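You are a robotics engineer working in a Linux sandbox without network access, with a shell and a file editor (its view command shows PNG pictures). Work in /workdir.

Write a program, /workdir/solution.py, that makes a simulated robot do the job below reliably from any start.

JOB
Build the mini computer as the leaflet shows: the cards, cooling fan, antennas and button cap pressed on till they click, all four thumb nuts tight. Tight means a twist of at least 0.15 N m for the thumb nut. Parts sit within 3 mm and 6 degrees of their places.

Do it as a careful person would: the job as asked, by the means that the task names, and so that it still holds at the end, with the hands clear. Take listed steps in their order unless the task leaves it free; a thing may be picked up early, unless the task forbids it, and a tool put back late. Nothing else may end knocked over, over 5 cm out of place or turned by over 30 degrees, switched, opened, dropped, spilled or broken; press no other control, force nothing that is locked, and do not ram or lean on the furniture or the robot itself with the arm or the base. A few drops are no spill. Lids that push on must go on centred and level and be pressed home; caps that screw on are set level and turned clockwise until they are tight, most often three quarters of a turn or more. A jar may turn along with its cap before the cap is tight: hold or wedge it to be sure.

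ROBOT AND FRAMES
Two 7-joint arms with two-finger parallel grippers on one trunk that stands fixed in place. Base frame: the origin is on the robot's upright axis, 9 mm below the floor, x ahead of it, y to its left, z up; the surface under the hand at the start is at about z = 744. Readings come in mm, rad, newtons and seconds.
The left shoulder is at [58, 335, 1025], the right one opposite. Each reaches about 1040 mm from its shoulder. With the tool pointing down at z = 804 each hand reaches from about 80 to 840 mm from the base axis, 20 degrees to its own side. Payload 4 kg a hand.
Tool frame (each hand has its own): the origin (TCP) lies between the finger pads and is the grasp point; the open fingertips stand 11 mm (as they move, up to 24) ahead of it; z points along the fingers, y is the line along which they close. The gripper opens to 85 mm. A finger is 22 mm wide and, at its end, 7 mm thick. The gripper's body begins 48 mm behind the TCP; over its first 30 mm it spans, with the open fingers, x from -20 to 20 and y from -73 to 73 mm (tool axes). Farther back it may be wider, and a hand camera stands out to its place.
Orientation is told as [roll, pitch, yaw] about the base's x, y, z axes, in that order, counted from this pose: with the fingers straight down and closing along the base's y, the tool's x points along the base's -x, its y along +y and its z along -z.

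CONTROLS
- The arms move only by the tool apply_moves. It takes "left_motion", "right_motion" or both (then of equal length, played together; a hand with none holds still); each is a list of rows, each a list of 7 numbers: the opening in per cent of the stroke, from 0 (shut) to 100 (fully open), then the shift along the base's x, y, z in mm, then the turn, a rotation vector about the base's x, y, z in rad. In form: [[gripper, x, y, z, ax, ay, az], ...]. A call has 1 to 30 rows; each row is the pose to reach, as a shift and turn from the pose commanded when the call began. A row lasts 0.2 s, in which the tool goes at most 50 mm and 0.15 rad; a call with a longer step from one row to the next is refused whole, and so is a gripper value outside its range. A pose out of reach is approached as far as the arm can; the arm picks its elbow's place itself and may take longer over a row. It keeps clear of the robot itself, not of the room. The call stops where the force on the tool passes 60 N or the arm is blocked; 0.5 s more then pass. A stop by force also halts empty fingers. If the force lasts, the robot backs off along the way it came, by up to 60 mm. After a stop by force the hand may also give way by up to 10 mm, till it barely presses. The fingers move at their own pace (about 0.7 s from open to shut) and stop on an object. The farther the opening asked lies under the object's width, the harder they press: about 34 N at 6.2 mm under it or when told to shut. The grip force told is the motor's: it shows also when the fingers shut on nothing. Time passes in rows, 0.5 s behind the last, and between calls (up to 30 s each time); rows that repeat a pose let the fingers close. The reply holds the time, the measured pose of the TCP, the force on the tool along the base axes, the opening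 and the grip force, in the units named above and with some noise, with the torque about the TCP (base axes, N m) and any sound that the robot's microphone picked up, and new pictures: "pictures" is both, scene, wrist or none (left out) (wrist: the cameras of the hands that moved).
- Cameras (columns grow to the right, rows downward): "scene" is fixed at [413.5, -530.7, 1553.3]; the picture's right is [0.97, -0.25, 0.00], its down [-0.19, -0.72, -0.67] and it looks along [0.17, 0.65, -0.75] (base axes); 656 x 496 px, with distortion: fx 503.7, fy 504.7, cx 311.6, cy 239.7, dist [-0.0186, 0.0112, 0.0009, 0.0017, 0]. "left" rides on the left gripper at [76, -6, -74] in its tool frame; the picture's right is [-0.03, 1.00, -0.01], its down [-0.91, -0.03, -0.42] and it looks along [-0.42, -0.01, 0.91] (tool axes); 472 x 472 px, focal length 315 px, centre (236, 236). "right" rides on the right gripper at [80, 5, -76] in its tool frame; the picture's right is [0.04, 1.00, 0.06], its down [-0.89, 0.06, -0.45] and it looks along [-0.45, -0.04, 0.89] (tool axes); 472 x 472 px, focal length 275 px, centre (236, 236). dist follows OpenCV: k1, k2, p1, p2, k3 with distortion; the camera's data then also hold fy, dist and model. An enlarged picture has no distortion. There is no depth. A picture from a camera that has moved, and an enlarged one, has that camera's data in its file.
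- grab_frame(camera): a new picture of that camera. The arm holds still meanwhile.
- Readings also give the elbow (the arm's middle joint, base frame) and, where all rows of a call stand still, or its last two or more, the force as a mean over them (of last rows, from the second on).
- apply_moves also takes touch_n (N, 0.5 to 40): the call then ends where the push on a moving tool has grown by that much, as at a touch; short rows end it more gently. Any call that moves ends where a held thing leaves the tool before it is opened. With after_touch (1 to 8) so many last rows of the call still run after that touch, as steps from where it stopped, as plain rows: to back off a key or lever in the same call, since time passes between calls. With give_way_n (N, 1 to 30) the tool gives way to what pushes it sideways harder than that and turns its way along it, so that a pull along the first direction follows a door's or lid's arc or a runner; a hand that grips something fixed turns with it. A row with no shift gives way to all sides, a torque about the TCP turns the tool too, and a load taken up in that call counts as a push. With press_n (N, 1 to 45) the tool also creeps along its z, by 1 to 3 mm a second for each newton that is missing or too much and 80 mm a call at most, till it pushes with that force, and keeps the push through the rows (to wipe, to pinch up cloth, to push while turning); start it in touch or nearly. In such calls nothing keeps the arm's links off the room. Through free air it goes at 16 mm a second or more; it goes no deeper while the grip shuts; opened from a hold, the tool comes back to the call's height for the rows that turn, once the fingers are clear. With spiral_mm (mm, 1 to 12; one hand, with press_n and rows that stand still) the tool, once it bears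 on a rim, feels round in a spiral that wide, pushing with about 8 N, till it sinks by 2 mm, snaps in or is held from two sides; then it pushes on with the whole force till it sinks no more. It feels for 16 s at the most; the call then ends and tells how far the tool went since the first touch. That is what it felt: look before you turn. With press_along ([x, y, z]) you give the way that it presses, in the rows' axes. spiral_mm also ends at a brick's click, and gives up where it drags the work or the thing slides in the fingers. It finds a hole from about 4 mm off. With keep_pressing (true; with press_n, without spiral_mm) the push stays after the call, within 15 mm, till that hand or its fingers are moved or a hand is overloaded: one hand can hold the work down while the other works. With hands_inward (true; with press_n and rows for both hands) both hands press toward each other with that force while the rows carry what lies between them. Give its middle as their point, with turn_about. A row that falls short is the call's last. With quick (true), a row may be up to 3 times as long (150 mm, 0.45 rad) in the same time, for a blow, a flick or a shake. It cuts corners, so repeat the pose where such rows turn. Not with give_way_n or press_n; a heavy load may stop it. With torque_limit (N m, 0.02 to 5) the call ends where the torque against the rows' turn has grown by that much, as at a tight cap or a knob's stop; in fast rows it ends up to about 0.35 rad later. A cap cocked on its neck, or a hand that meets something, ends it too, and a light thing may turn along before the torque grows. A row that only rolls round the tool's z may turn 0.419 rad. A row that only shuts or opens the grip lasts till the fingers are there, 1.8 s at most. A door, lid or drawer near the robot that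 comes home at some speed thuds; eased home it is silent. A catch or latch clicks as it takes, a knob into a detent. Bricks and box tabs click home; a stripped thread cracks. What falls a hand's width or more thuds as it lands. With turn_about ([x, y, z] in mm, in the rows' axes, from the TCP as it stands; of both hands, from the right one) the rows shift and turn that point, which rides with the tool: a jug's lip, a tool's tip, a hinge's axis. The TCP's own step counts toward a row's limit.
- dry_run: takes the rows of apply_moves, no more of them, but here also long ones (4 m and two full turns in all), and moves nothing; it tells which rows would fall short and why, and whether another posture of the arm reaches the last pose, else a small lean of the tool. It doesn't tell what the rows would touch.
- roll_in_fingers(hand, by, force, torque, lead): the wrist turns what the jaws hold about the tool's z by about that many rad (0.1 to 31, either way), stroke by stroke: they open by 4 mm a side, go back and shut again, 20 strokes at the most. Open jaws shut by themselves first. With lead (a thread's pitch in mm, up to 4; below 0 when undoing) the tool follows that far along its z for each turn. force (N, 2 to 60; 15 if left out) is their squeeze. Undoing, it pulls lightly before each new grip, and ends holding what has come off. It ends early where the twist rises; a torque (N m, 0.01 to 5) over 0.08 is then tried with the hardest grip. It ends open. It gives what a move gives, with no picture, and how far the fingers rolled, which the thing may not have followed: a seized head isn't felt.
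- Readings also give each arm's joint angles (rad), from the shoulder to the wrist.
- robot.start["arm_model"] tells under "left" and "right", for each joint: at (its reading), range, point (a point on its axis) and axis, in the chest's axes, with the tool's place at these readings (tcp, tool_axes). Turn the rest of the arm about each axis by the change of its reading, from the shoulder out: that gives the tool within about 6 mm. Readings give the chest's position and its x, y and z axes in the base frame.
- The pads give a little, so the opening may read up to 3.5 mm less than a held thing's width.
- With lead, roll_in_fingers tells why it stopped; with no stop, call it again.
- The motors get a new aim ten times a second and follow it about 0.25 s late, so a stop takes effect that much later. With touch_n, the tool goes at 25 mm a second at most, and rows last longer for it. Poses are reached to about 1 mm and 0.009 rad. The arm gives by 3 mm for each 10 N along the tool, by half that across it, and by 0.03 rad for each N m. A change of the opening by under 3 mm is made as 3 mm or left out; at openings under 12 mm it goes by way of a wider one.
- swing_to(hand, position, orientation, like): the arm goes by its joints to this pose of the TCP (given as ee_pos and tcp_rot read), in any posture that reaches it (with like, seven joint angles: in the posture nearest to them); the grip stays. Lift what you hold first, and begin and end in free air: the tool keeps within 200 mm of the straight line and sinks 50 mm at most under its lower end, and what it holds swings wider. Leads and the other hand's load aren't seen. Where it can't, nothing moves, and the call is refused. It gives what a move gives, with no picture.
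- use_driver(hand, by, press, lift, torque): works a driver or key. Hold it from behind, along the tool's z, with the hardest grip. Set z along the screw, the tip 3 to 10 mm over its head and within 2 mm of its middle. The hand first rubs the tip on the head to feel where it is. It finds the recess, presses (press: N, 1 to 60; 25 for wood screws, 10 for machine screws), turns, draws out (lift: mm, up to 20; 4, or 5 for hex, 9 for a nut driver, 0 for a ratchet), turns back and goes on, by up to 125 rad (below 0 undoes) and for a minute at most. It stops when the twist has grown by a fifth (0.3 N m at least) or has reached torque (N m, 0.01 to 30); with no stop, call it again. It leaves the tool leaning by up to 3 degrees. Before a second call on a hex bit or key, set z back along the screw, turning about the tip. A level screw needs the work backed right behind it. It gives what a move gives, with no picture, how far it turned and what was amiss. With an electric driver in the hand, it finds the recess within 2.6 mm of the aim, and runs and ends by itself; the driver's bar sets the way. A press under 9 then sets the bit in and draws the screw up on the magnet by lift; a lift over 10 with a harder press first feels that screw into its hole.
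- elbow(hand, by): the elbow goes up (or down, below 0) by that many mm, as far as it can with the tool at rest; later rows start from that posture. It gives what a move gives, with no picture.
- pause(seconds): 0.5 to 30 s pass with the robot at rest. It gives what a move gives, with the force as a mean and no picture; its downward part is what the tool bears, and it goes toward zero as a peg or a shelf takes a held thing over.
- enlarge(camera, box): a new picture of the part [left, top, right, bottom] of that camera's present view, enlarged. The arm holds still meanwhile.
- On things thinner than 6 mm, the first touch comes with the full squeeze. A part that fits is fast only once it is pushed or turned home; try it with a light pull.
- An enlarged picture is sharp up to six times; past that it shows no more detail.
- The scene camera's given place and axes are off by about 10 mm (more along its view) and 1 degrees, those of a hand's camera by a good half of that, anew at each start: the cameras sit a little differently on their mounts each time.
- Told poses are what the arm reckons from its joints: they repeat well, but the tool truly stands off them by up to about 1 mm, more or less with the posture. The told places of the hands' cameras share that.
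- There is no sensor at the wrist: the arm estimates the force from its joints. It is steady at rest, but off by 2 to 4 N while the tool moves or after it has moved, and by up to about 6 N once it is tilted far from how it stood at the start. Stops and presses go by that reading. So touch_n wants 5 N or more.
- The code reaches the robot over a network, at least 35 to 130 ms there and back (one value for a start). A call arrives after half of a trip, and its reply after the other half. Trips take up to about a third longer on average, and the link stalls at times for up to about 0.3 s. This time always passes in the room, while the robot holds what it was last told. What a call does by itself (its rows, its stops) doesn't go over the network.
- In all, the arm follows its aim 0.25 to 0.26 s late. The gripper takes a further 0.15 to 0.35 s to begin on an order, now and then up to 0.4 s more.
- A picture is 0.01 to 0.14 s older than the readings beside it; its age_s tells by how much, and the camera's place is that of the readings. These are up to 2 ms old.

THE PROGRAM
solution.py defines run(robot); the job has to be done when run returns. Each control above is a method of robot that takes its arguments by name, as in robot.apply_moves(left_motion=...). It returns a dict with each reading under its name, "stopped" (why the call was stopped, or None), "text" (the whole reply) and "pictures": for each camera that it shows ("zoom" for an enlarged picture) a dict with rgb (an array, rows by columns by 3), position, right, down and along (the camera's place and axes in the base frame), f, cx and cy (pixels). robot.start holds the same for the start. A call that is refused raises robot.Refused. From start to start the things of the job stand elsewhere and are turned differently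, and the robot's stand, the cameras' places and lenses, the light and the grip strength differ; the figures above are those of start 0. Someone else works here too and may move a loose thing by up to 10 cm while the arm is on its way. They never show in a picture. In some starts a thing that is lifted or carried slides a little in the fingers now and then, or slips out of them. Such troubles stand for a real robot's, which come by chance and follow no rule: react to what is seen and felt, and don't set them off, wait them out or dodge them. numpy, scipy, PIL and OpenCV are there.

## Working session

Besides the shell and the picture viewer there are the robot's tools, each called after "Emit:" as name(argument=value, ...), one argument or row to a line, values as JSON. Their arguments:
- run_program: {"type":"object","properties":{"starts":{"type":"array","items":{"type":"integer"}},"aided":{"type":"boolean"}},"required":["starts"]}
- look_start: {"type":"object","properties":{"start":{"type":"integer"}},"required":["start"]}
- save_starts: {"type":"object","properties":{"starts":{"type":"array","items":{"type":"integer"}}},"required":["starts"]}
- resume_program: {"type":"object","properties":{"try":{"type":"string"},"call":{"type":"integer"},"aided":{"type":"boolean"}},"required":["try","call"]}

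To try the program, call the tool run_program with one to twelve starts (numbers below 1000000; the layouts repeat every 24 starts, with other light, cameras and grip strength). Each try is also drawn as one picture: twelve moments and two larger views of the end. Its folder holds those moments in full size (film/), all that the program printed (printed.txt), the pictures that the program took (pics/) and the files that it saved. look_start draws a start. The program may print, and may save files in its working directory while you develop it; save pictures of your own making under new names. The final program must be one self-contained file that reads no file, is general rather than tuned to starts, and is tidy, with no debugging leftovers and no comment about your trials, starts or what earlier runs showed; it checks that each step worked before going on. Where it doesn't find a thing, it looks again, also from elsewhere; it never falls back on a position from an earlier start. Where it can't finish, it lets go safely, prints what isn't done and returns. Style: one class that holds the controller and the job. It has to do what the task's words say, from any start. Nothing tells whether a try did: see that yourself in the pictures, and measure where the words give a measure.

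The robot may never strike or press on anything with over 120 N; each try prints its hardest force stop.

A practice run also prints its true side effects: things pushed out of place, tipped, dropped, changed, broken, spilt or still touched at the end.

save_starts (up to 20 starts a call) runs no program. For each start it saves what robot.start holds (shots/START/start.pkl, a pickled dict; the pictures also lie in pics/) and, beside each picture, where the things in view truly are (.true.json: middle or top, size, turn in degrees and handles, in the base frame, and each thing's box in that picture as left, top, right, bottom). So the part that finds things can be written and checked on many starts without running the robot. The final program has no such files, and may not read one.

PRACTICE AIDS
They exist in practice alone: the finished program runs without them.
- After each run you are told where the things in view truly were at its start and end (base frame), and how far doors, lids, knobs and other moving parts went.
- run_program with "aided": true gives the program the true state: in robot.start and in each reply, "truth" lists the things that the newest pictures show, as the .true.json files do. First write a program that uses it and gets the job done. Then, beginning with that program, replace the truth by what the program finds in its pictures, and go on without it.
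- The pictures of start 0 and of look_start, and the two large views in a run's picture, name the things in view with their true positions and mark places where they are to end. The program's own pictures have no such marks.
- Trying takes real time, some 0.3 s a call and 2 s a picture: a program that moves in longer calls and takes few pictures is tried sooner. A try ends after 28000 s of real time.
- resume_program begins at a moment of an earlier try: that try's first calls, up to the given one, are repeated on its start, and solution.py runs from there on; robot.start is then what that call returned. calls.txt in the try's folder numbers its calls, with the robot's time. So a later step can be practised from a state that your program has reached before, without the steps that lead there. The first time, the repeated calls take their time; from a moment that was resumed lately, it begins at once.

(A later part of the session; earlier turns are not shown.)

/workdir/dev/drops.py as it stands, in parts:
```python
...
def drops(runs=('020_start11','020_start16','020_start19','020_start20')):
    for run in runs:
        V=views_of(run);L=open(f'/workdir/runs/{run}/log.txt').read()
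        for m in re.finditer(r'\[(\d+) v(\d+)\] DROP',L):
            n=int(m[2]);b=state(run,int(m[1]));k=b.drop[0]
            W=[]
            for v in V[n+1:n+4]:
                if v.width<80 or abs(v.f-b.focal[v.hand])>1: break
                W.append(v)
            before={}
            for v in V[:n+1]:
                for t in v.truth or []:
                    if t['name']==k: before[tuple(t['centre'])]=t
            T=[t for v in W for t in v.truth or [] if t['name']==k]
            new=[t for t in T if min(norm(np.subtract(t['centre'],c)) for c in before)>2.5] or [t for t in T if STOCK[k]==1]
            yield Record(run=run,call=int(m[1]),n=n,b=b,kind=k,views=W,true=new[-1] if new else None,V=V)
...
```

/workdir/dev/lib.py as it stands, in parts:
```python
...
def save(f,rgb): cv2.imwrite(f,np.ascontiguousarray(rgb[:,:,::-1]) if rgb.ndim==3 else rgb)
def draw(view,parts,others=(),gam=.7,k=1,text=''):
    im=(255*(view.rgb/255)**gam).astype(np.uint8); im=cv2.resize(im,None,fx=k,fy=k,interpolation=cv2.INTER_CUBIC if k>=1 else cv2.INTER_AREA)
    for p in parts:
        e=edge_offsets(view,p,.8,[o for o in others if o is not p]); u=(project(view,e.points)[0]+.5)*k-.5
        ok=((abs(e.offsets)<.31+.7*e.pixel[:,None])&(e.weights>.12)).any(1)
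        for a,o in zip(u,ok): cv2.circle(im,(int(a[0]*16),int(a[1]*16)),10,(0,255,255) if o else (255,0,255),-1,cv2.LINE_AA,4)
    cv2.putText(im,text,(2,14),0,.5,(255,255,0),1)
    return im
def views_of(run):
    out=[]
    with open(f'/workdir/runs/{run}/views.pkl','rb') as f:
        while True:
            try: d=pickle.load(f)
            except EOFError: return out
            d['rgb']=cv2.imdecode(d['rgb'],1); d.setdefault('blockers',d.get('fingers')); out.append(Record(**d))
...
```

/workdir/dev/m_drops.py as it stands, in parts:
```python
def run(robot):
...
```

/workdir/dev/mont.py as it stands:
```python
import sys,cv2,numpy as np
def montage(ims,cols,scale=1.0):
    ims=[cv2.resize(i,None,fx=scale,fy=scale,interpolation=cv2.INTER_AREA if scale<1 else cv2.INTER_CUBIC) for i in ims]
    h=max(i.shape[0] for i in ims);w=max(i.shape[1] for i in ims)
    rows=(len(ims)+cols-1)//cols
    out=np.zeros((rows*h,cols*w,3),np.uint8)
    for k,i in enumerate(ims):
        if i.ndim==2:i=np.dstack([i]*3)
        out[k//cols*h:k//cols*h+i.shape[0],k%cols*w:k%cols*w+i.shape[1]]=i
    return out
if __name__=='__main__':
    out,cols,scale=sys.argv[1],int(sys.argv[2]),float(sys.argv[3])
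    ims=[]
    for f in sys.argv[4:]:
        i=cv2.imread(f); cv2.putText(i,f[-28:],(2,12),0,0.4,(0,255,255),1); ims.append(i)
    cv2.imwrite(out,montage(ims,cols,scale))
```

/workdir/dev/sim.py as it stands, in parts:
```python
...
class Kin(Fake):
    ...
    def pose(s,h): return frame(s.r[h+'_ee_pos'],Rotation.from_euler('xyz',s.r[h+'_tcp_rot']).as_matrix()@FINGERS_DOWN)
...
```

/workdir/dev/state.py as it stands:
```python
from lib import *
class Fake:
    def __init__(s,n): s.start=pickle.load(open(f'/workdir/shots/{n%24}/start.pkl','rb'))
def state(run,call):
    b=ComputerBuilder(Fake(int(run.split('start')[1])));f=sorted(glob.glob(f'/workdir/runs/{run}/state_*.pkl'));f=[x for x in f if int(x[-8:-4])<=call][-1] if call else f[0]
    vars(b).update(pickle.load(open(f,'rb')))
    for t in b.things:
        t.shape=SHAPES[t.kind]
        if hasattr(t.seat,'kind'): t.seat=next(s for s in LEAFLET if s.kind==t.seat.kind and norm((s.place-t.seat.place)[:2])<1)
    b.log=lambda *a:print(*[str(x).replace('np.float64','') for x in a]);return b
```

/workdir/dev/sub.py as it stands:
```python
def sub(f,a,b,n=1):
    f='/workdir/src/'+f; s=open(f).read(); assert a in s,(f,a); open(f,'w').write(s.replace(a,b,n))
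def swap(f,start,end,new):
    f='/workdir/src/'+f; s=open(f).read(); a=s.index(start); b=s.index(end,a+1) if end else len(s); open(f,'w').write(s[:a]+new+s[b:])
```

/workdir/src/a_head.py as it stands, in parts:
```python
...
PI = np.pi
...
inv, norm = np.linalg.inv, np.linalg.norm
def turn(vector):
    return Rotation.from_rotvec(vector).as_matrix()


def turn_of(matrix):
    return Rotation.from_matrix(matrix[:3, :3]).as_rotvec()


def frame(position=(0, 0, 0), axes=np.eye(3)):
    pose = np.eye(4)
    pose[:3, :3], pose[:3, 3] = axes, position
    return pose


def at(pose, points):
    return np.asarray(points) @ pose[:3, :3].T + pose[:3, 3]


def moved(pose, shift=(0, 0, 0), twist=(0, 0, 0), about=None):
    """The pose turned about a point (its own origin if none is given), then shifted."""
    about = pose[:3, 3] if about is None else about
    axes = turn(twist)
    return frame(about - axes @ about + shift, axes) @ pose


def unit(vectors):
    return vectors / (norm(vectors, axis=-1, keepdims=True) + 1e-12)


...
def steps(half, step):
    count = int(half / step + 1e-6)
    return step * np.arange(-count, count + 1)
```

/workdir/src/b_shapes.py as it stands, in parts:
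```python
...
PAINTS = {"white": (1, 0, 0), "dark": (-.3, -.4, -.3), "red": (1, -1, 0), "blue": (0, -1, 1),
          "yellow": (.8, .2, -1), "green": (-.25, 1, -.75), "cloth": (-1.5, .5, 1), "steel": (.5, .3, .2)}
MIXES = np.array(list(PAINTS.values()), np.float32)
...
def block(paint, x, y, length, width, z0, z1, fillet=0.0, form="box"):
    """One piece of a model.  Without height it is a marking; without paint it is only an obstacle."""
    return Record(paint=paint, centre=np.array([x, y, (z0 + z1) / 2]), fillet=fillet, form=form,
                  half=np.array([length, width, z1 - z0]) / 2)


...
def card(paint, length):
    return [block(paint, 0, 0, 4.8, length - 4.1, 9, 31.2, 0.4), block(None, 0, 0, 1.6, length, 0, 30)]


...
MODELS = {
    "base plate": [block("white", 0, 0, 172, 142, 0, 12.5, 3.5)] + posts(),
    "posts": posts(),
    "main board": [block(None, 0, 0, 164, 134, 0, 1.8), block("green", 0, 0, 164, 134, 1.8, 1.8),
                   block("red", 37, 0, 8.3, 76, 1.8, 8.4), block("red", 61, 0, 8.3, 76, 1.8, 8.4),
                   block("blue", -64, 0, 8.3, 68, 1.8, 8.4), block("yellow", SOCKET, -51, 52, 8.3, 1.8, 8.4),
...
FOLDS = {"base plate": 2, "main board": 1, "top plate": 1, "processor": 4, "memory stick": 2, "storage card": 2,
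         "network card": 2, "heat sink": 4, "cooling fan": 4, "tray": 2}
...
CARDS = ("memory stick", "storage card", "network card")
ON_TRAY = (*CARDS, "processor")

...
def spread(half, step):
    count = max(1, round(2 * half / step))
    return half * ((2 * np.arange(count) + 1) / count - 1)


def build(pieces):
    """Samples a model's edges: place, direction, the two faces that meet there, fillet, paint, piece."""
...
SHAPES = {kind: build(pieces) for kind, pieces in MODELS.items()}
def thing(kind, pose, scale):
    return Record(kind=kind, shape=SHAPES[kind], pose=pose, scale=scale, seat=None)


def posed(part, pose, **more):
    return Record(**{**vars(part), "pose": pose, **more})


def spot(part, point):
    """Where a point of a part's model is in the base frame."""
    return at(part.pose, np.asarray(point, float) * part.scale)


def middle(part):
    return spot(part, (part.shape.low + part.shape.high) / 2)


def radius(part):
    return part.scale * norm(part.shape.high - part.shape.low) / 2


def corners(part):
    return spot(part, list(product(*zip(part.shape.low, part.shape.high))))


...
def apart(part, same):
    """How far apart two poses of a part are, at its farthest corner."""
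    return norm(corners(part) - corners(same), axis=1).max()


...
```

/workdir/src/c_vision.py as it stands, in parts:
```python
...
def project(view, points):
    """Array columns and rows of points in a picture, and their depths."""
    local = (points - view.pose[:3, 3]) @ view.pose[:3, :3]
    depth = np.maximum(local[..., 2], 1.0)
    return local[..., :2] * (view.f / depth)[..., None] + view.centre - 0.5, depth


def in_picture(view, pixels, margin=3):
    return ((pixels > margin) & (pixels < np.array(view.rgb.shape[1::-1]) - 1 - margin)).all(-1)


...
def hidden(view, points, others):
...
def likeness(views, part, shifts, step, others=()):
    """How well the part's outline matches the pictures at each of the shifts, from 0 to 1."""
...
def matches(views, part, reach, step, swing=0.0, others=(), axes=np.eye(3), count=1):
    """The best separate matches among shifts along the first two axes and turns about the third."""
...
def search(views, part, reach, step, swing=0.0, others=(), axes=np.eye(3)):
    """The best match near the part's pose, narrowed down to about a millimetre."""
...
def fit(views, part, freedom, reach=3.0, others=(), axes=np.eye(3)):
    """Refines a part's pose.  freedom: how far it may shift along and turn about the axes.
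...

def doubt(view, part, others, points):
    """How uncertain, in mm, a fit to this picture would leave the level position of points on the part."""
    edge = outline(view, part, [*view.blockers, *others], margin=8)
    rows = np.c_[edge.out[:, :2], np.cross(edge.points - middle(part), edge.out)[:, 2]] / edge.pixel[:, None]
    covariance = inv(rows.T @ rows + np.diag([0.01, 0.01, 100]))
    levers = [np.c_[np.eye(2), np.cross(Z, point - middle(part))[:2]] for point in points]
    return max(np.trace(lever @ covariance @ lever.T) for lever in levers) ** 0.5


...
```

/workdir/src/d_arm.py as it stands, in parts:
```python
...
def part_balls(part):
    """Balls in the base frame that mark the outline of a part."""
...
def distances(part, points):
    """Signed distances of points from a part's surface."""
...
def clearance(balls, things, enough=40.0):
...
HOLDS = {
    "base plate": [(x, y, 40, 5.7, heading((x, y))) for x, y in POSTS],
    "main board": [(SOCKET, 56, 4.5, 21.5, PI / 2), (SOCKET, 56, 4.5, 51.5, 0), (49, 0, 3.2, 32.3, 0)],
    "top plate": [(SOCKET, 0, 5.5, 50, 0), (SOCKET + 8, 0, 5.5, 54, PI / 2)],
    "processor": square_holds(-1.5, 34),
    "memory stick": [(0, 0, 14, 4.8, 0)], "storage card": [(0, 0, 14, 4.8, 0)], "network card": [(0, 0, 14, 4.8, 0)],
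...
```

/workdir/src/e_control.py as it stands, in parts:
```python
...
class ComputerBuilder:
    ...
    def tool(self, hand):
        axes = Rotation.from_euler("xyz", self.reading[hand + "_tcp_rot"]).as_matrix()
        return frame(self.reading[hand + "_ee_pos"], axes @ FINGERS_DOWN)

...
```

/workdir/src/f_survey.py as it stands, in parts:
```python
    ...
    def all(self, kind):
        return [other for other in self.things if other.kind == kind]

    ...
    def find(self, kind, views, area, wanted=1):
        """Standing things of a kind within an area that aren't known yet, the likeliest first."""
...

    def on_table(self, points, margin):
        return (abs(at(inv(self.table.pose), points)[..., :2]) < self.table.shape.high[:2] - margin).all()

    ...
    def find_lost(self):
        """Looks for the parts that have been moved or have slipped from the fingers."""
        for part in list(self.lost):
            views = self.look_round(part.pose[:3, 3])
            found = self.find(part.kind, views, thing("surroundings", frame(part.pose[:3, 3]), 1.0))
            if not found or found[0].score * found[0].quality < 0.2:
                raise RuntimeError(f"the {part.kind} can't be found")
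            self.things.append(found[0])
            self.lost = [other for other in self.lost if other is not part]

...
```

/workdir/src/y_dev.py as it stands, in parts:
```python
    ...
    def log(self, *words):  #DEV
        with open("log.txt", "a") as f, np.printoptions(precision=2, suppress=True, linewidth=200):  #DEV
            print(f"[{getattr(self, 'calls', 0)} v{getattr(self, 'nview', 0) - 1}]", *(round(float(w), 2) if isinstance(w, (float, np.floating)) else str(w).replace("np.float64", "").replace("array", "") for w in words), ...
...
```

View /workdir/view/a.png

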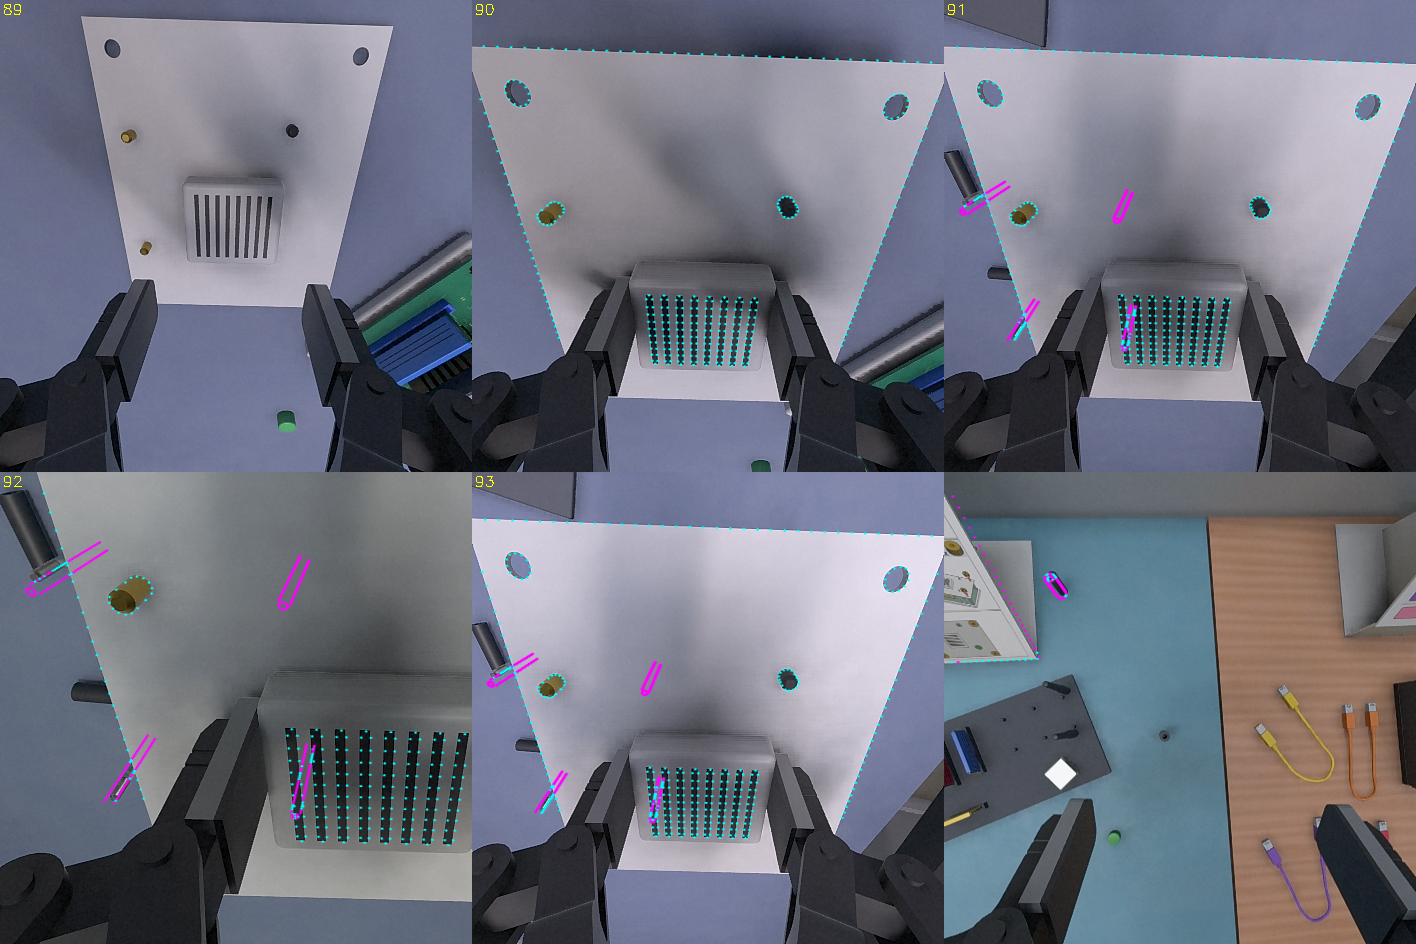

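```bash
cd /workdir/dev && cat > e.py <<'E'
from sub import *
sub('b_shapes.py','''    return [block(paint, 0, 0, 4.8, length - 4.1, 9, 31.2, 0.4), block(None, 0, 0, 1.6, length, 0, 30)]''',
'''    return [block(None, 0, 0, 1.6, length, 0, 30), block(paint, 0, 0, 4.8, length - 4.1, 9, 31.2, 0.4),
            block("brass", 0, 0, 1.6, length, 0, 8)]''')
sub('b_shapes.py','"steel": (.5, .3, .2)}','"steel": (.5, .3, .2),\n          "brass": (.3, .7, -1)}')
sub('b_shapes.py','''ON_TRAY =''','''PLATES = ("base plate", "main board", "top plate")
ON_TRAY =''')
sub('c_vision.py','''def doubt(''','''def at_best_depth(views, part, distances):
    """The part, shifted toward the first picture's camera by the distance at which all pictures agree best."""
    shifts = np.outer(distances, unit(views[0].pose[:3, 3] - middle(part)))
    scores = likeness(views, part, shifts, distances[1] - distances[0])
    return posed(part, moved(part.pose, shifts[scores.argmax()]), score=scores.max())


def fit_freely(views, part, step, tilt, others=()):
    """Fits a part that may lie at any slant up to tilt, starting from a pose that is right to about a step."""
    slants = [moved(part.pose, twist=(a, b, 0), about=middle(part)) for a, b in product(steps(tilt, 0.25), repeat=2)]
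    part = max((matches(views, posed(part, pose), step, step / 2, step / radius(part), others)[0] for pose in slants),
               key=lambda found: found.score * (1 - 0.1 * norm(turn_of(found.pose @ inv(part.pose)))))
    for reach in (step, step / 2):
        part = fit(views, part, (3, 3, 4, .15, .15, .1), reach, others)
    part.score = likeness(views, part, np.zeros((1, 3)), 1.0, others)[0]
    return part


def doubt(''')
sub('f_survey.py','''    def on_table(''','''    def find_fallen(self, kind, views, area):
        """Things of a kind that aren't known yet, on whatever face and on whatever they lie, the likeliest first."""
        model = thing(kind, np.eye(4), self.scale)
        step, peaks = float(np.clip(radius(model) / 9, 3, 10)), []
        tilts = (0,) if kind in PLATES else (0, PI) if kind == "processor" else (0, PI / 2)
        for x, y, tilt in product(*(spread(half, 30 * step) for half in area.shape.high[:2]), tilts):
            part = posed(model, frame(axes=turn(tilt * Y)))
            centre = (*spot(area, (x, y, 0))[:2], self.table_z + 8 + np.ptp(corners(part)[:, 2]) / 2)
            part.pose = moved(part.pose, centre - middle(part))
            swing = PI if tilt == PI / 2 else PI / FOLDS.get(kind, np.inf)
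            for view in views:
                if in_picture(view, project(view, middle(part))[0], -30):
                    rest = [other for other in views if other is not view]
                    peaks += [at_best_depth([view, *rest], peak, np.arange(-12, 85, step))
                              for peak in matches([view], part, 16 * step, step, swing, count=4) if peak.score > 0.15]
        found = []
        for peak in sorted(peaks, key=lambda peak: -peak.score):
            if len(found) < 10 and self.has_room(peak, 8) and not any(apart(peak, p.peak) < 2 * step for p in found):
                found.append(fit_freely(views, peak, step, 0.5 * (kind not in PLATES)))
                found[-1].peak = peak
        found = sorted((part for part in found if self.has_room(part, 3.5)), key=lambda part: -part.score * part.quality)
        self.log(kind, [(middle(p).round().tolist(), round(np.degrees(np.arccos(p.pose[2, 2]))), round(p.score, 2), round(p.quality, 2)) for p in found[:4]])  #DEV
        return found

    def has_room(self, part, overlap):
        """Whether a part could lie at its pose: on something, and no deeper in anything than a fit may err."""
        balls = part_balls(part)
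        gap = min(clearance(balls, self.things), balls[:, 2].min() - self.table_z)
        return abs(gap) < overlap and clearance(np.array([(*middle(part), 0)]), self.things) > 0

    def on_table(''')
E
python3 e.py; cat > t_fallen.py <<'E'
from drops import *
from multiprocessing import Pool
D=list(drops())
def known(d):
    # earlier drops, as the finder or the truth placed them
    return [e for e in D if e.run==d.run and e.call<d.call]
def work(run):
    out=[];extra=[]
    for d in D:
        if d.run!=run or not d.views: continue
        b=d.b;b.log=lambda *a:0;b.things+=extra;t0=time.time()
        if len(sys.argv)>1 and not re.search(sys.argv[1],d.kind): continue
        F=b.find_fallen(d.kind,d.views,thing('surroundings',frame(b.drop[1]),1.));t=d.true
        if not F: out.append((d.kind,f'{run[-2:]} {d.kind} NONE',None));continue
        p=F[0];c=middle(p);s=f"{run[-2:]} {d.kind[:7]} {p.score:.2f}*{p.quality:.2f}={p.score*p.quality:.2f} t{np.degrees(np.arccos(p.pose[2,2])):.0f}"
        nxt=[q for q in F if norm(middle(q)-c)>12];txt=s+(f' next {nxt[0].score*nxt[0].quality:.2f}' if nxt else '')
        if t: txt+=f" err {(c-t['centre']).round()} true t{t['tilt']} d{abs(t['centre']-b.drop[1])[:2].max():.0f}"
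        if p.score*p.quality>.25: extra.append(p)
        v=min(d.views,key=lambda v:norm(project(v,c)[0]-(236,200)));u,z=project(v,c);h=50*v.f/z;k=75/h
        w=Record(**{**vars(v),'rgb':cv2.warpAffine(v.rgb,np.array([[1/k,0,u[0]-h],[0,1/k,u[1]-h]]),(150,150),flags=cv2.WARP_INVERSE_MAP+cv2.INTER_CUBIC),'f':v.f*k,'centre':(v.centre-.5-u+h)*k+.5})
        im=draw(w,[p]);cv2.putText(im,f"{run[-2:]} {p.score*p.quality:.2f} t{np.degrees(np.arccos(p.pose[2,2])):.0f}",(1,10),0,.38,(255,255,0),1)
        out.append((d.kind,txt+f' {time.time()-t0:.0f}s',im))
    return out
R=sorted(sum(Pool(4).map(work,sorted({d.run for d in D})),[]),key=lambda r:r[0])
print('\n'.join(r[1] for r in R));save('/workdir/view/a.png',montage([r[2] for r in R if r[2] is not None],10,1))
E
time python3 t_fallen.py
```

```text
11 antenna 0.74*1.00=0.74 t0 next 0.07 8s
11 antenna 0.70*1.00=0.70 t0 next 0.27 5s
16 antenna 0.74*1.00=0.74 t0 next 0.13 8s
16 antenna 0.36*0.62=0.23 t87 next 0.13 7s
19 antenna 0.71*0.97=0.69 t93 next 0.25 6s
19 antenna 0.34*0.46=0.16 t74 next 0.14 8s
20 antenna 0.75*0.96=0.72 t93 next 0.31 8s
20 antenna 0.42*0.67=0.28 t90 next 0.16 6s
11 button  0.60*0.97=0.58 t6 next 0.11 4s
16 button  0.59*0.96=0.57 t3 2s
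19 button  0.60*0.99=0.60 t2 next 0.09 4s
11 cooling 0.69*0.93=0.64 t2 next 0.07 err [-1.  2.  0.] true t0 d14 6s
16 cooling 0.69*0.98=0.68 t1 next 0.15 err [-1.  1.  0.] true t0 d12 5s
19 cooling 0.67*0.96=0.64 t0 next 0.23 err [-0. -0.  0.] true t0 d7 11s
20 cooling 0.63*0.90=0.56 t2 next 0.04 err [-0. -0.  0.] true t0 d13 6s
11 heat si 0.61*0.99=0.60 t2 err [-1.  2. -2.] true t0 d6 2s
16 heat si 0.65*0.96=0.63 t1 next 0.12 err [-1.  1.  0.] true t0 d16 8s
19 heat si 0.62*0.84=0.52 t1 next 0.14 err [-1.  0.  0.] true t0 d27 7s
20 heat si 0.66*0.87=0.58 t1 next 0.21 err [-1.  0. -1.] true t0 d93 9s
11 memory  0.45*0.70=0.31 t100 next 0.23 err [-1.  1. -2.] true t108 d57 7s
16 memory  0.35*0.65=0.23 t25 next 0.06 err [-1.  8. 10.] true t104 d26 7s
19 memory  0.43*0.79=0.34 t26 next 0.20 err [-1. -5.  6.] true t107 d45 11s
20 memory  0.42*0.64=0.26 t41 next 0.20 err [-7.  3.  8.] true t113 d137 11s
11 network 0.55*0.83=0.45 t48 next 0.37 err [-1. -1.  1.] true t130 d72 10s
16 network 0.41*0.60=0.25 t88 next 0.23 err [ -16. -152.    4.] true t90 d162 10s
19 network 0.60*0.88=0.53 t22 next 0.41 err [-0.  0.  0.] true t23 d7 6s
20 network 0.47*0.85=0.40 t82 err [-1.  1.  1.] true t90 d11 10s
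11 spacer 0.69*0.96=0.66 t0 next 0.21 err [-0.  1.  1.] true t0 d3 4s
11 spacer 0.58*0.98=0.57 t91 next 0.20 err [-1.  1.  1.] true t90 d20 7s
11 spacer 0.65*0.96=0.63 t0 next 0.16 err [-1.  1.  0.] true t0 d1 4s
11 spacer 0.72*0.99=0.72 t98 next 0.34 err [-0.  1.  1.] true t90 d72 5s
16 spacer 0.74*1.00=0.74 t90 next 0.22 err [ 0.  0. -1.] true t90 d99 7s
16 spacer 0.73*0.97=0.71 t89 next 0.50 err [-1.  1.  1.] true t90 d14 5s
16 spacer 0.65*0.87=0.57 t0 next 0.26 err [-1.  0.  1.] true t0 d1 5s
16 spacer 0.75*1.00=0.75 t90 next 0.11 err [-1.  1. -0.] true t90 d52 7s
19 spacer 0.75*1.00=0.75 t94 next 0.35 err [ 0.  1. -0.] true t90 d51 7s
19 spacer 0.73*0.99=0.72 t102 next 0.51 err [-0.  1. -0.] true t101 d73 5s
19 spacer 0.70*0.97=0.68 t90 next 0.35 err [0. 1. 0.] true t90 d104 5s
19 spacer 0.75*1.00=0.75 t90 next 0.23 err [-0. -0. -0.] true t90 d17 6s
20 spacer 0.77*0.99=0.76 t89 next 0.35 err [-0.  1.  1.] true t90 d105 6s
20 spacer 0.58*0.89=0.52 t1 next 0.28 err [-0. -0.  1.] true t0 d5 6s
20 spacer 0.48*0.66=0.32 t1 next 0.15 err [ 0. -0.  0.] true t0 d3 7s
20 spacer 0.78*1.00=0.78 t93 next 0.40 err [-1.  1.  0.] true t90 d57 6s
11 storage 0.52*0.85=0.44 t96 next 0.20 err [-0.  1.  1.] true t90 d22 10s
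16 storage 0.57*0.78=0.44 t101 next 0.20 err [-0. -1. -0.] true t90 d23 11s
19 storage 0.48*0.84=0.41 t80 next 0.35 err [ 1. -1.  0.] true t93 d16 6s
20 storage card NONE
11 thumb n 0.69*0.83=0.57 t9 next 0.01 err [-0.  2.  0.] true t0 d35 4s
11 thumb n 0.67*0.99=0.66 t92 next 0.29 6s
11 thumb n 0.66*0.79=0.52 t136 next 0.19 3s
11 thumb n 0.64*0.79=0.50 t148 next 0.20 err [-2.  0.  1.] true t9 d3 5s
16 thumb n 0.75*0.95=0.72 t2 next 0.18 3s
16 thumb n 0.76*0.89=0.68 t4 next 0.23 err [0. 1. 1.] true t180 d18 6s
16 thumb n 0.75*0.92=0.69 t2 next 0.09 4s
16 thumb n 0.63*0.95=0.60 t90 err [-0. -0. -0.] true t90 d99 3s
19 thumb n 0.54*0.79=0.43 t90 next 0.29 err [-0.  0.  1.] true t90 d24 3s
19 thumb n 0.69*1.00=0.69 t7 next 0.24 3s
19 thumb n 0.40*0.50=0.20 t79 next 0.14 err [179. 153.  17.] true t90 d193 3s
20 thumb n 0.74*0.96=0.71 t2 next 0.13 5s
20 thumb n 0.58*0.96=0.55 t90 next 0.33 3s
20 thumb n 0.15*0.38=0.06 t62 err [156.  91.  10.] true t180 d33 1s
20 thumb n 0.45*0.56=0.25 t116 next 0.21 err [-34. 106.  20.] true t90 d143 2s
real	1m39.721s
user	3m8.729s
sys	0m6.135s
```

View /workdir/view/a.png

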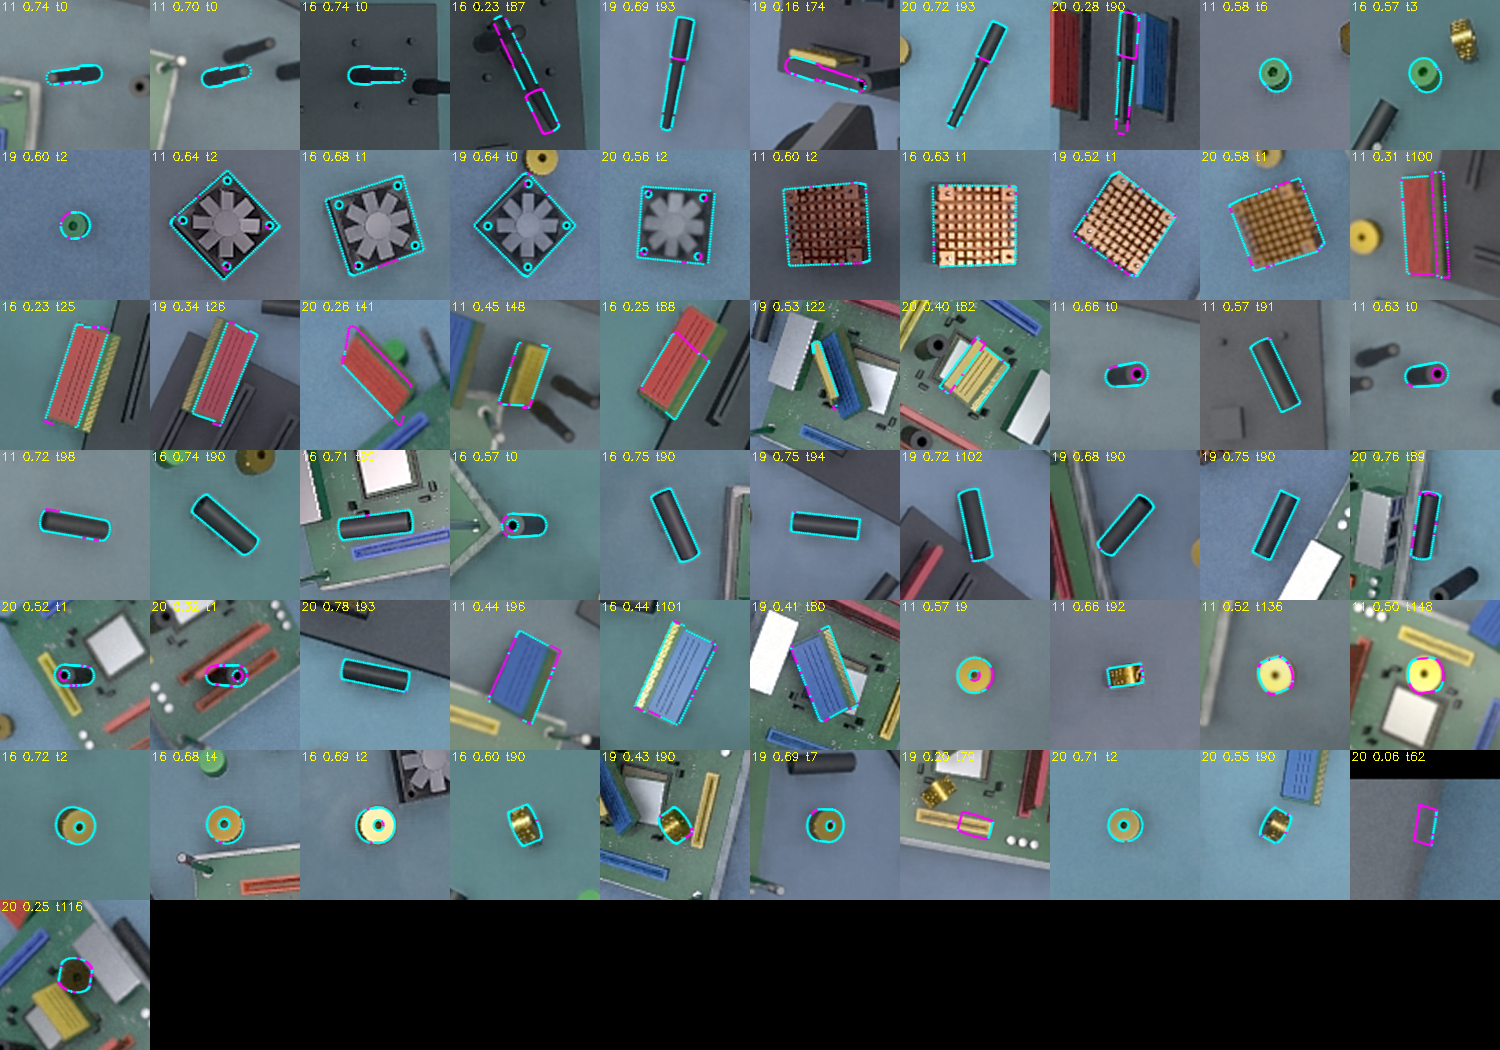

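```bash
cd /workdir/dev && cat > t.py <<'E'
from drops import *
out=[]
for d in drops(['020_start16','020_start20']):
    if d.kind in CARDS and d.true and d.true['tilt']==90:
        t=d.true;c=np.array(t['centre']);print(t,d.b.scale)
        for v in d.views:
            if in_picture(v,project(v,c)[0],30):
                g=np.mgrid[-40:40:.2,-25:25:.2].transpose(1,2,0)*d.b.scale;R=turn((np.radians(t['yaw'])+(d.kind=='network card')*PI/2)*Z)
                P=c+g[...,1:]*R[:,0]+g[...,:1]*R[:,1]+1.5*Z
                im=cv2.remap(draw(v,[]),project(v,P)[0].astype(np.float32),None,cv2.INTER_CUBIC)
                im[::25,::25]=255;out.append(im)
save('/workdir/view/a.png',montage(out[:6],6,1))
E
python3 t.py
```

```text
{'name': 'network card', 'centre': [696.0, -10.0, 739.0], 'size': [45.0, 5.0, 32.0], 'yaw': 69.0, 'tilt': 90, 'foot_top_z': [736.0, 741.0]} 1.033507551067289
{'name': 'storage card', 'centre': [577.0, -125.0, 739.0], 'size': [5.0, 62.0, 32.0], 'yaw': -97.0, 'tilt': 90, 'foot_top_z': [736.0, 741.0]} 1.033507551067289
{'name': 'network card', 'centre': [558.0, 3.0, 752.0], 'size': [41.0, 5.0, 29.0], 'yaw': 174.0, 'tilt': 90, 'foot_top_z': [750.0, 755.0]} 0.9380875000274772
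{'name': 'storage card', 'centre': [655.0, -142.0, 728.0], 'size': [5.0, 56.0, 29.0], 'yaw': -56.0, 'tilt': 90, 'foot_top_z': [726.0, 730.0]} 0.9380875000274772
```

View /workdir/view/a.png

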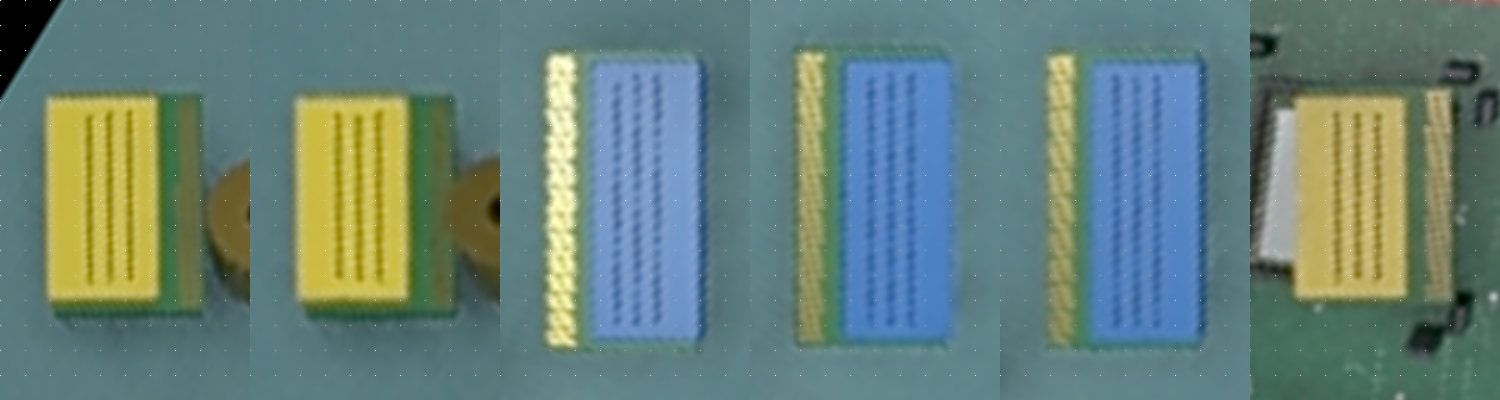

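```bash
cd /workdir/dev && cat > t.py <<'E'
from state import *
out=[]
for s in (4,5,9,10,11,16,19,20):
    run=f'020_start{s}';b=state(run,0);tr=b.all('tray')[0];cpu=b.all('processor')[0]
    if at(inv(tr.pose),cpu.pose[:3,3])[0]<0: tr.pose=tr.pose@frame(axes=turn(PI*Z))
    print(s,round(b.scale,3),' '.join(f"{t.kind[:3]}{(at(inv(tr.pose),t.pose[:3,3])/b.scale).round().astype(int)[:2]}" for t in b.things if t.pose[2,3]>b.table_z+4 and t.kind in HOLDS))
    V=views_of(run);V=[v for v in V[25:] if abs(v.f-b.focal[v.hand])<1 and in_picture(v,project(v,corners(tr))[0]).all() and not hidden(v,corners(tr),v.blockers).any()]
    if V and s>10:
        v=V[-1];g=np.mgrid[-90:90:.4,-140:140:.4].transpose(1,2,0);P=spot(tr,np.dstack([g[...,1],g[...,0],0*g[...,0]+8]))
        im=cv2.remap(draw(v,[],gam=.5),project(v,P)[0].astype(np.float32),None,cv2.INTER_CUBIC);im[::25,::25]=255;im[223:228,348:353]=255;out.append(im)
save('/workdir/view/a.png',montage(out,2,1))
E
python3 t.py
```

```text
4 1.006 mem[-104   26] mem[-67  25] sto[-30  25] net[-68 -52] pro[ 68 -51] ant[115  58] ant[102  -4]
5 0.953 mem[-104   25] mem[-67  25] sto[-30  26] net[-68 -52] pro[ 68 -47] ant[89 45] ant[108  -9]
9 0.955 mem[-67  25] mem[-104   25] sto[-30  25] net[-68 -53] pro[ 67 -54] ant[88  5] ant[107  34]
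10 0.964 mem[-104   25] mem[-67  25] sto[-30  26] net[-68 -53] pro[ 62 -46] spa[  1 -67] ant[79 54] ant[102  -9]
11 1.018 mem[-104   25] mem[-67  25] sto[-30  24] net[-68 -53] pro[ 59 -52] ant[103 -21] ant[84 38]
16 1.034 mem[-104   25] mem[-67  25] sto[-30  25] net[-68 -53] pro[ 66 -53] ant[88 43] ant[114  16]
19 0.96 mem[-104   25] mem[-67  25] sto[-30  26] net[-68 -53] pro[ 61 -50] spa[-12 -58] ant[105 -22] ant[114  28]
20 0.938 mem[-67  25] mem[-104   25] sto[-30  26] net[-68 -52] pro[ 60 -49] spa[-11 -60] ant[123 -21] ant[114  34]
```

View /workdir/view/a.png

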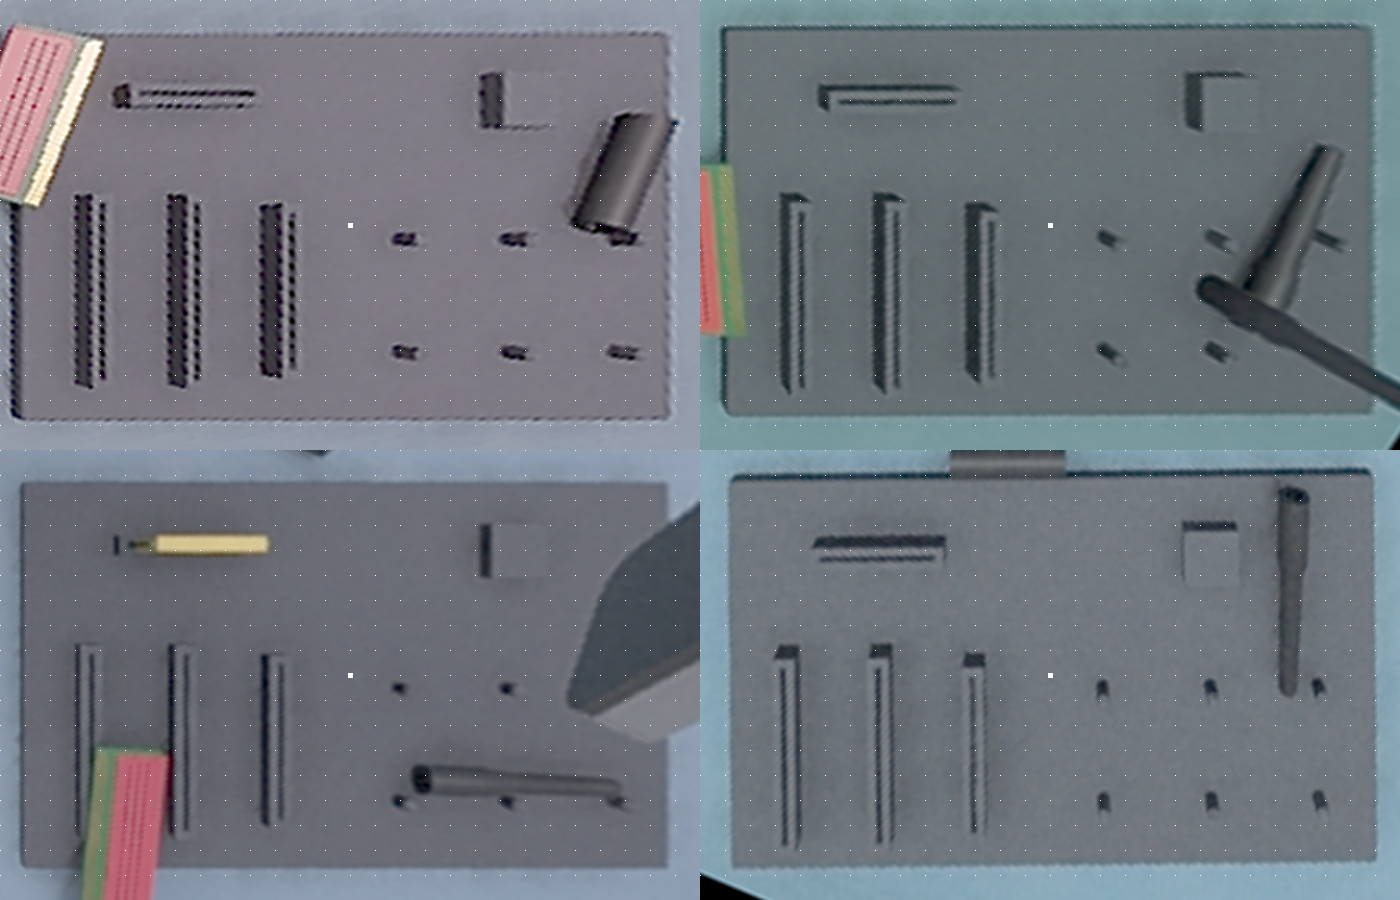

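```bash
cd /workdir/dev && python3 - <<'E'
from sub import *
sub('b_shapes.py','1.6, length, 0, 8)]','1.6, length, 0, 5.5)]')
sub('b_shapes.py','"brass": (.3, .7, -1)}','"brass": (1, 0, -.8), "grey": (.7, -1, .5)}')
E
cat > t.py <<'E'
from state import *
import lib
sub=block("green", 0, 0, 34, 34, 0, 2)
M={'cur':MODELS['processor'],
'grey30':[sub,block("grey",0,0,30,30,2,4.9)],
'grey30f':[sub,block("grey",0,0,30,30,2,5,.5)],
'grey30f+':[sub,block("grey",0,0,30,30,1.5,5,.5)],
'steel':[sub,block("steel",0,0,30,30,2,5,.5)],
}
D=[]
for s in (4,5,9,10,11,16,19,20):
    run=f'020_start{s}';V=views_of(run);L=open(f'/workdir/runs/{run}/log.txt').read();b=state(run,0)
    n=[int(x) for x in re.findall(r'v(\d+)\] (?:look|hold|seated) processor',L)][:4]
    D.append((s,b,V,n))
out=[]
for name,m in M.items():
    SHAPES['processor']=build(m);print(name)
    R=[]
    for s,b,V,n in D:
        p=posed(b.all('processor')[0],b.all('processor')[0].pose,shape=SHAPES['processor'])
        W=V[:8]
        for v in W: v.pose=v.told@b.correction[v.hand]
        keep=b.things;b.things=[t for t in keep if t.kind!='processor'];b.log=lambda *a:0;F=b.find('processor',W,b.all('tray')[0]);b.things=keep
        r=[F[0].score*F[0].quality*(1 if norm(middle(F[0])-middle(p))<3 else -1) if F else 0, F[1].score*F[1].quality if len(F)>1 else 0]
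        f=fit([V[n[0]]],search([V[n[0]]],p,6,1.5,.08),(3,3,0,0,0,.08),2);r+=[f.score,f.quality]
        for k in n[1:3]:
            v=V[k];q=posed(p,v.tool@V[n[1]].held[0][1]);ax=v.tool[:3,[2,0,1]].T;g=fit([v],q,(0.01,1.5,.5,.01,.01,.002),2,axes=ax);r+=[*(ax@(middle(g)-middle(q)))[1:],g.quality]
            if name=='grey30f+' and k==n[2]: out.append(draw(v,[g]))
        R.append(r)
    print(np.array(R).round(2))
save('/workdir/view/a.png',montage(out,4,.75))
E
python3 t.py
```

```text
cur
[[ 0.22  0.02  0.47  0.78  0.23  0.51  0.79  0.78 -0.09  0.53]
 [ 0.21  0.04  0.45  0.83  0.61  0.41  0.66  1.17  0.23  0.46]
 [ 0.29  0.04  0.47  0.94 -0.32  0.2   0.51 -0.05  0.    0.51]
 [ 0.26  0.01  0.46  0.85 -0.93  0.49  0.63  1.18  0.15  0.51]
 [ 0.13  0.01  0.48  0.81 -0.62  0.09  0.6  -0.42  0.02  0.57]
 [ 0.21  0.02  0.47  0.65 -0.13 -0.82  0.55 -1.26 -0.05  0.5 ]
 [ 0.26  0.03  0.51  0.78 -0.61 -0.02  0.85 -0.6  -0.37  0.49]
 [ 0.27  0.04  0.49  0.91 -0.28  0.56  0.62  0.04  0.64  0.41]]
grey30
[[ 0.17  0.    0.35  0.81  0.13  0.23  0.9   0.78  0.33  0.7 ]
 [ 0.14  0.    0.35  0.83  0.77  0.41  0.8   0.18  0.16  0.54]
 [ 0.22  0.    0.38  0.92 -0.17  0.43  0.67 -0.19  0.2   0.62]
 [ 0.18  0.    0.36  0.87 -0.77  0.16  0.96  1.23  0.47  0.57]
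 [ 0.1   0.    0.37  0.83 -0.38 -0.28  0.78 -0.47 -0.48  0.72]
 [ 0.15  0.    0.38  0.71  0.08 -0.52  0.82 -1.28 -0.46  0.72]
 [ 0.19  0.    0.39  0.69 -0.38 -0.05  1.   -0.94 -0.09  0.69]
 [ 0.21  0.    0.38  0.91 -0.1   0.5   0.72 -0.98  0.45  0.51]]
grey30f
[[ 0.17  0.    0.33  0.82 -0.    0.26  0.8  -0.32  0.32  0.64]
 [ 0.14  0.    0.34  0.83  0.39  0.39  0.81  0.3   0.14  0.56]
 [ 0.21  0.    0.37  0.96 -0.34  0.4   0.63 -0.18  0.09  0.6 ]
 [ 0.18  0.    0.35  0.86 -0.92  0.16  0.84  1.45  0.39  0.39]
 [ 0.09  0.    0.36  0.82 -0.42 -0.25  0.66 -0.14 -0.37  0.5 ]
 [ 0.15  0.    0.37  0.67 -0.13 -0.55  0.75 -1.18 -0.43  0.73]
 [ 0.19  0.    0.38  0.82 -0.7  -0.06  0.97 -0.89 -0.12  0.69]
 [ 0.21  0.    0.38  0.91 -0.61  0.51  0.67 -0.97  0.45  0.51]]
grey30f+
[[ 0.15  0.    0.34  0.81  0.03  0.25  0.9  -0.26  0.29  0.61]
 [ 0.13  0.    0.34  0.79  0.6   0.4   0.76  0.3   0.16  0.49]
 [ 0.17  0.    0.37  0.89 -0.32  0.38  0.58 -1.07  0.05  0.58]
 [ 0.14  0.    0.35  0.85 -0.95  0.16  0.92 -0.01  0.45  0.55]
 [ 0.09  0.    0.36  0.83 -0.56 -0.24  0.73 -0.78 -0.58  0.52]
 [ 0.15  0.    0.37  0.68 -0.13 -0.56  0.77 -1.2  -0.45  0.69]
 [ 0.17  0.    0.38  0.74 -0.57 -0.06  0.98 -0.62 -0.14  0.68]
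 [ 0.18  0.    0.38  0.91 -0.33  0.51  0.63 -0.92  0.46  0.49]]
steel
[[ 0.14  0.06  0.43  0.81 -0.07  0.26  0.98 -0.31  0.34  0.9 ]
 [ 0.13  0.06  0.42  0.83  0.58  0.38  0.88  0.44  0.12  0.72]
 [ 0.2   0.04  0.41  0.9  -0.44  0.44  0.85 -0.53  0.2   0.91]
 [ 0.16  0.05  0.42  0.85 -0.97  0.15  0.98  0.59  0.44  0.62]
 [ 0.08  0.03  0.44  0.84 -0.7  -0.27  0.91 -1.57 -0.57  0.76]
 [ 0.13  0.04  0.42  0.74 -0.15 -0.55  0.86 -1.08 -0.47  0.82]
 [ 0.13  0.04  0.46  0.79 -0.57 -0.06  1.   -0.45 -0.15  0.87]
 [ 0.17  0.07  0.45  0.9  -0.46  0.5   0.78 -0.81  0.46  0.75]]
```

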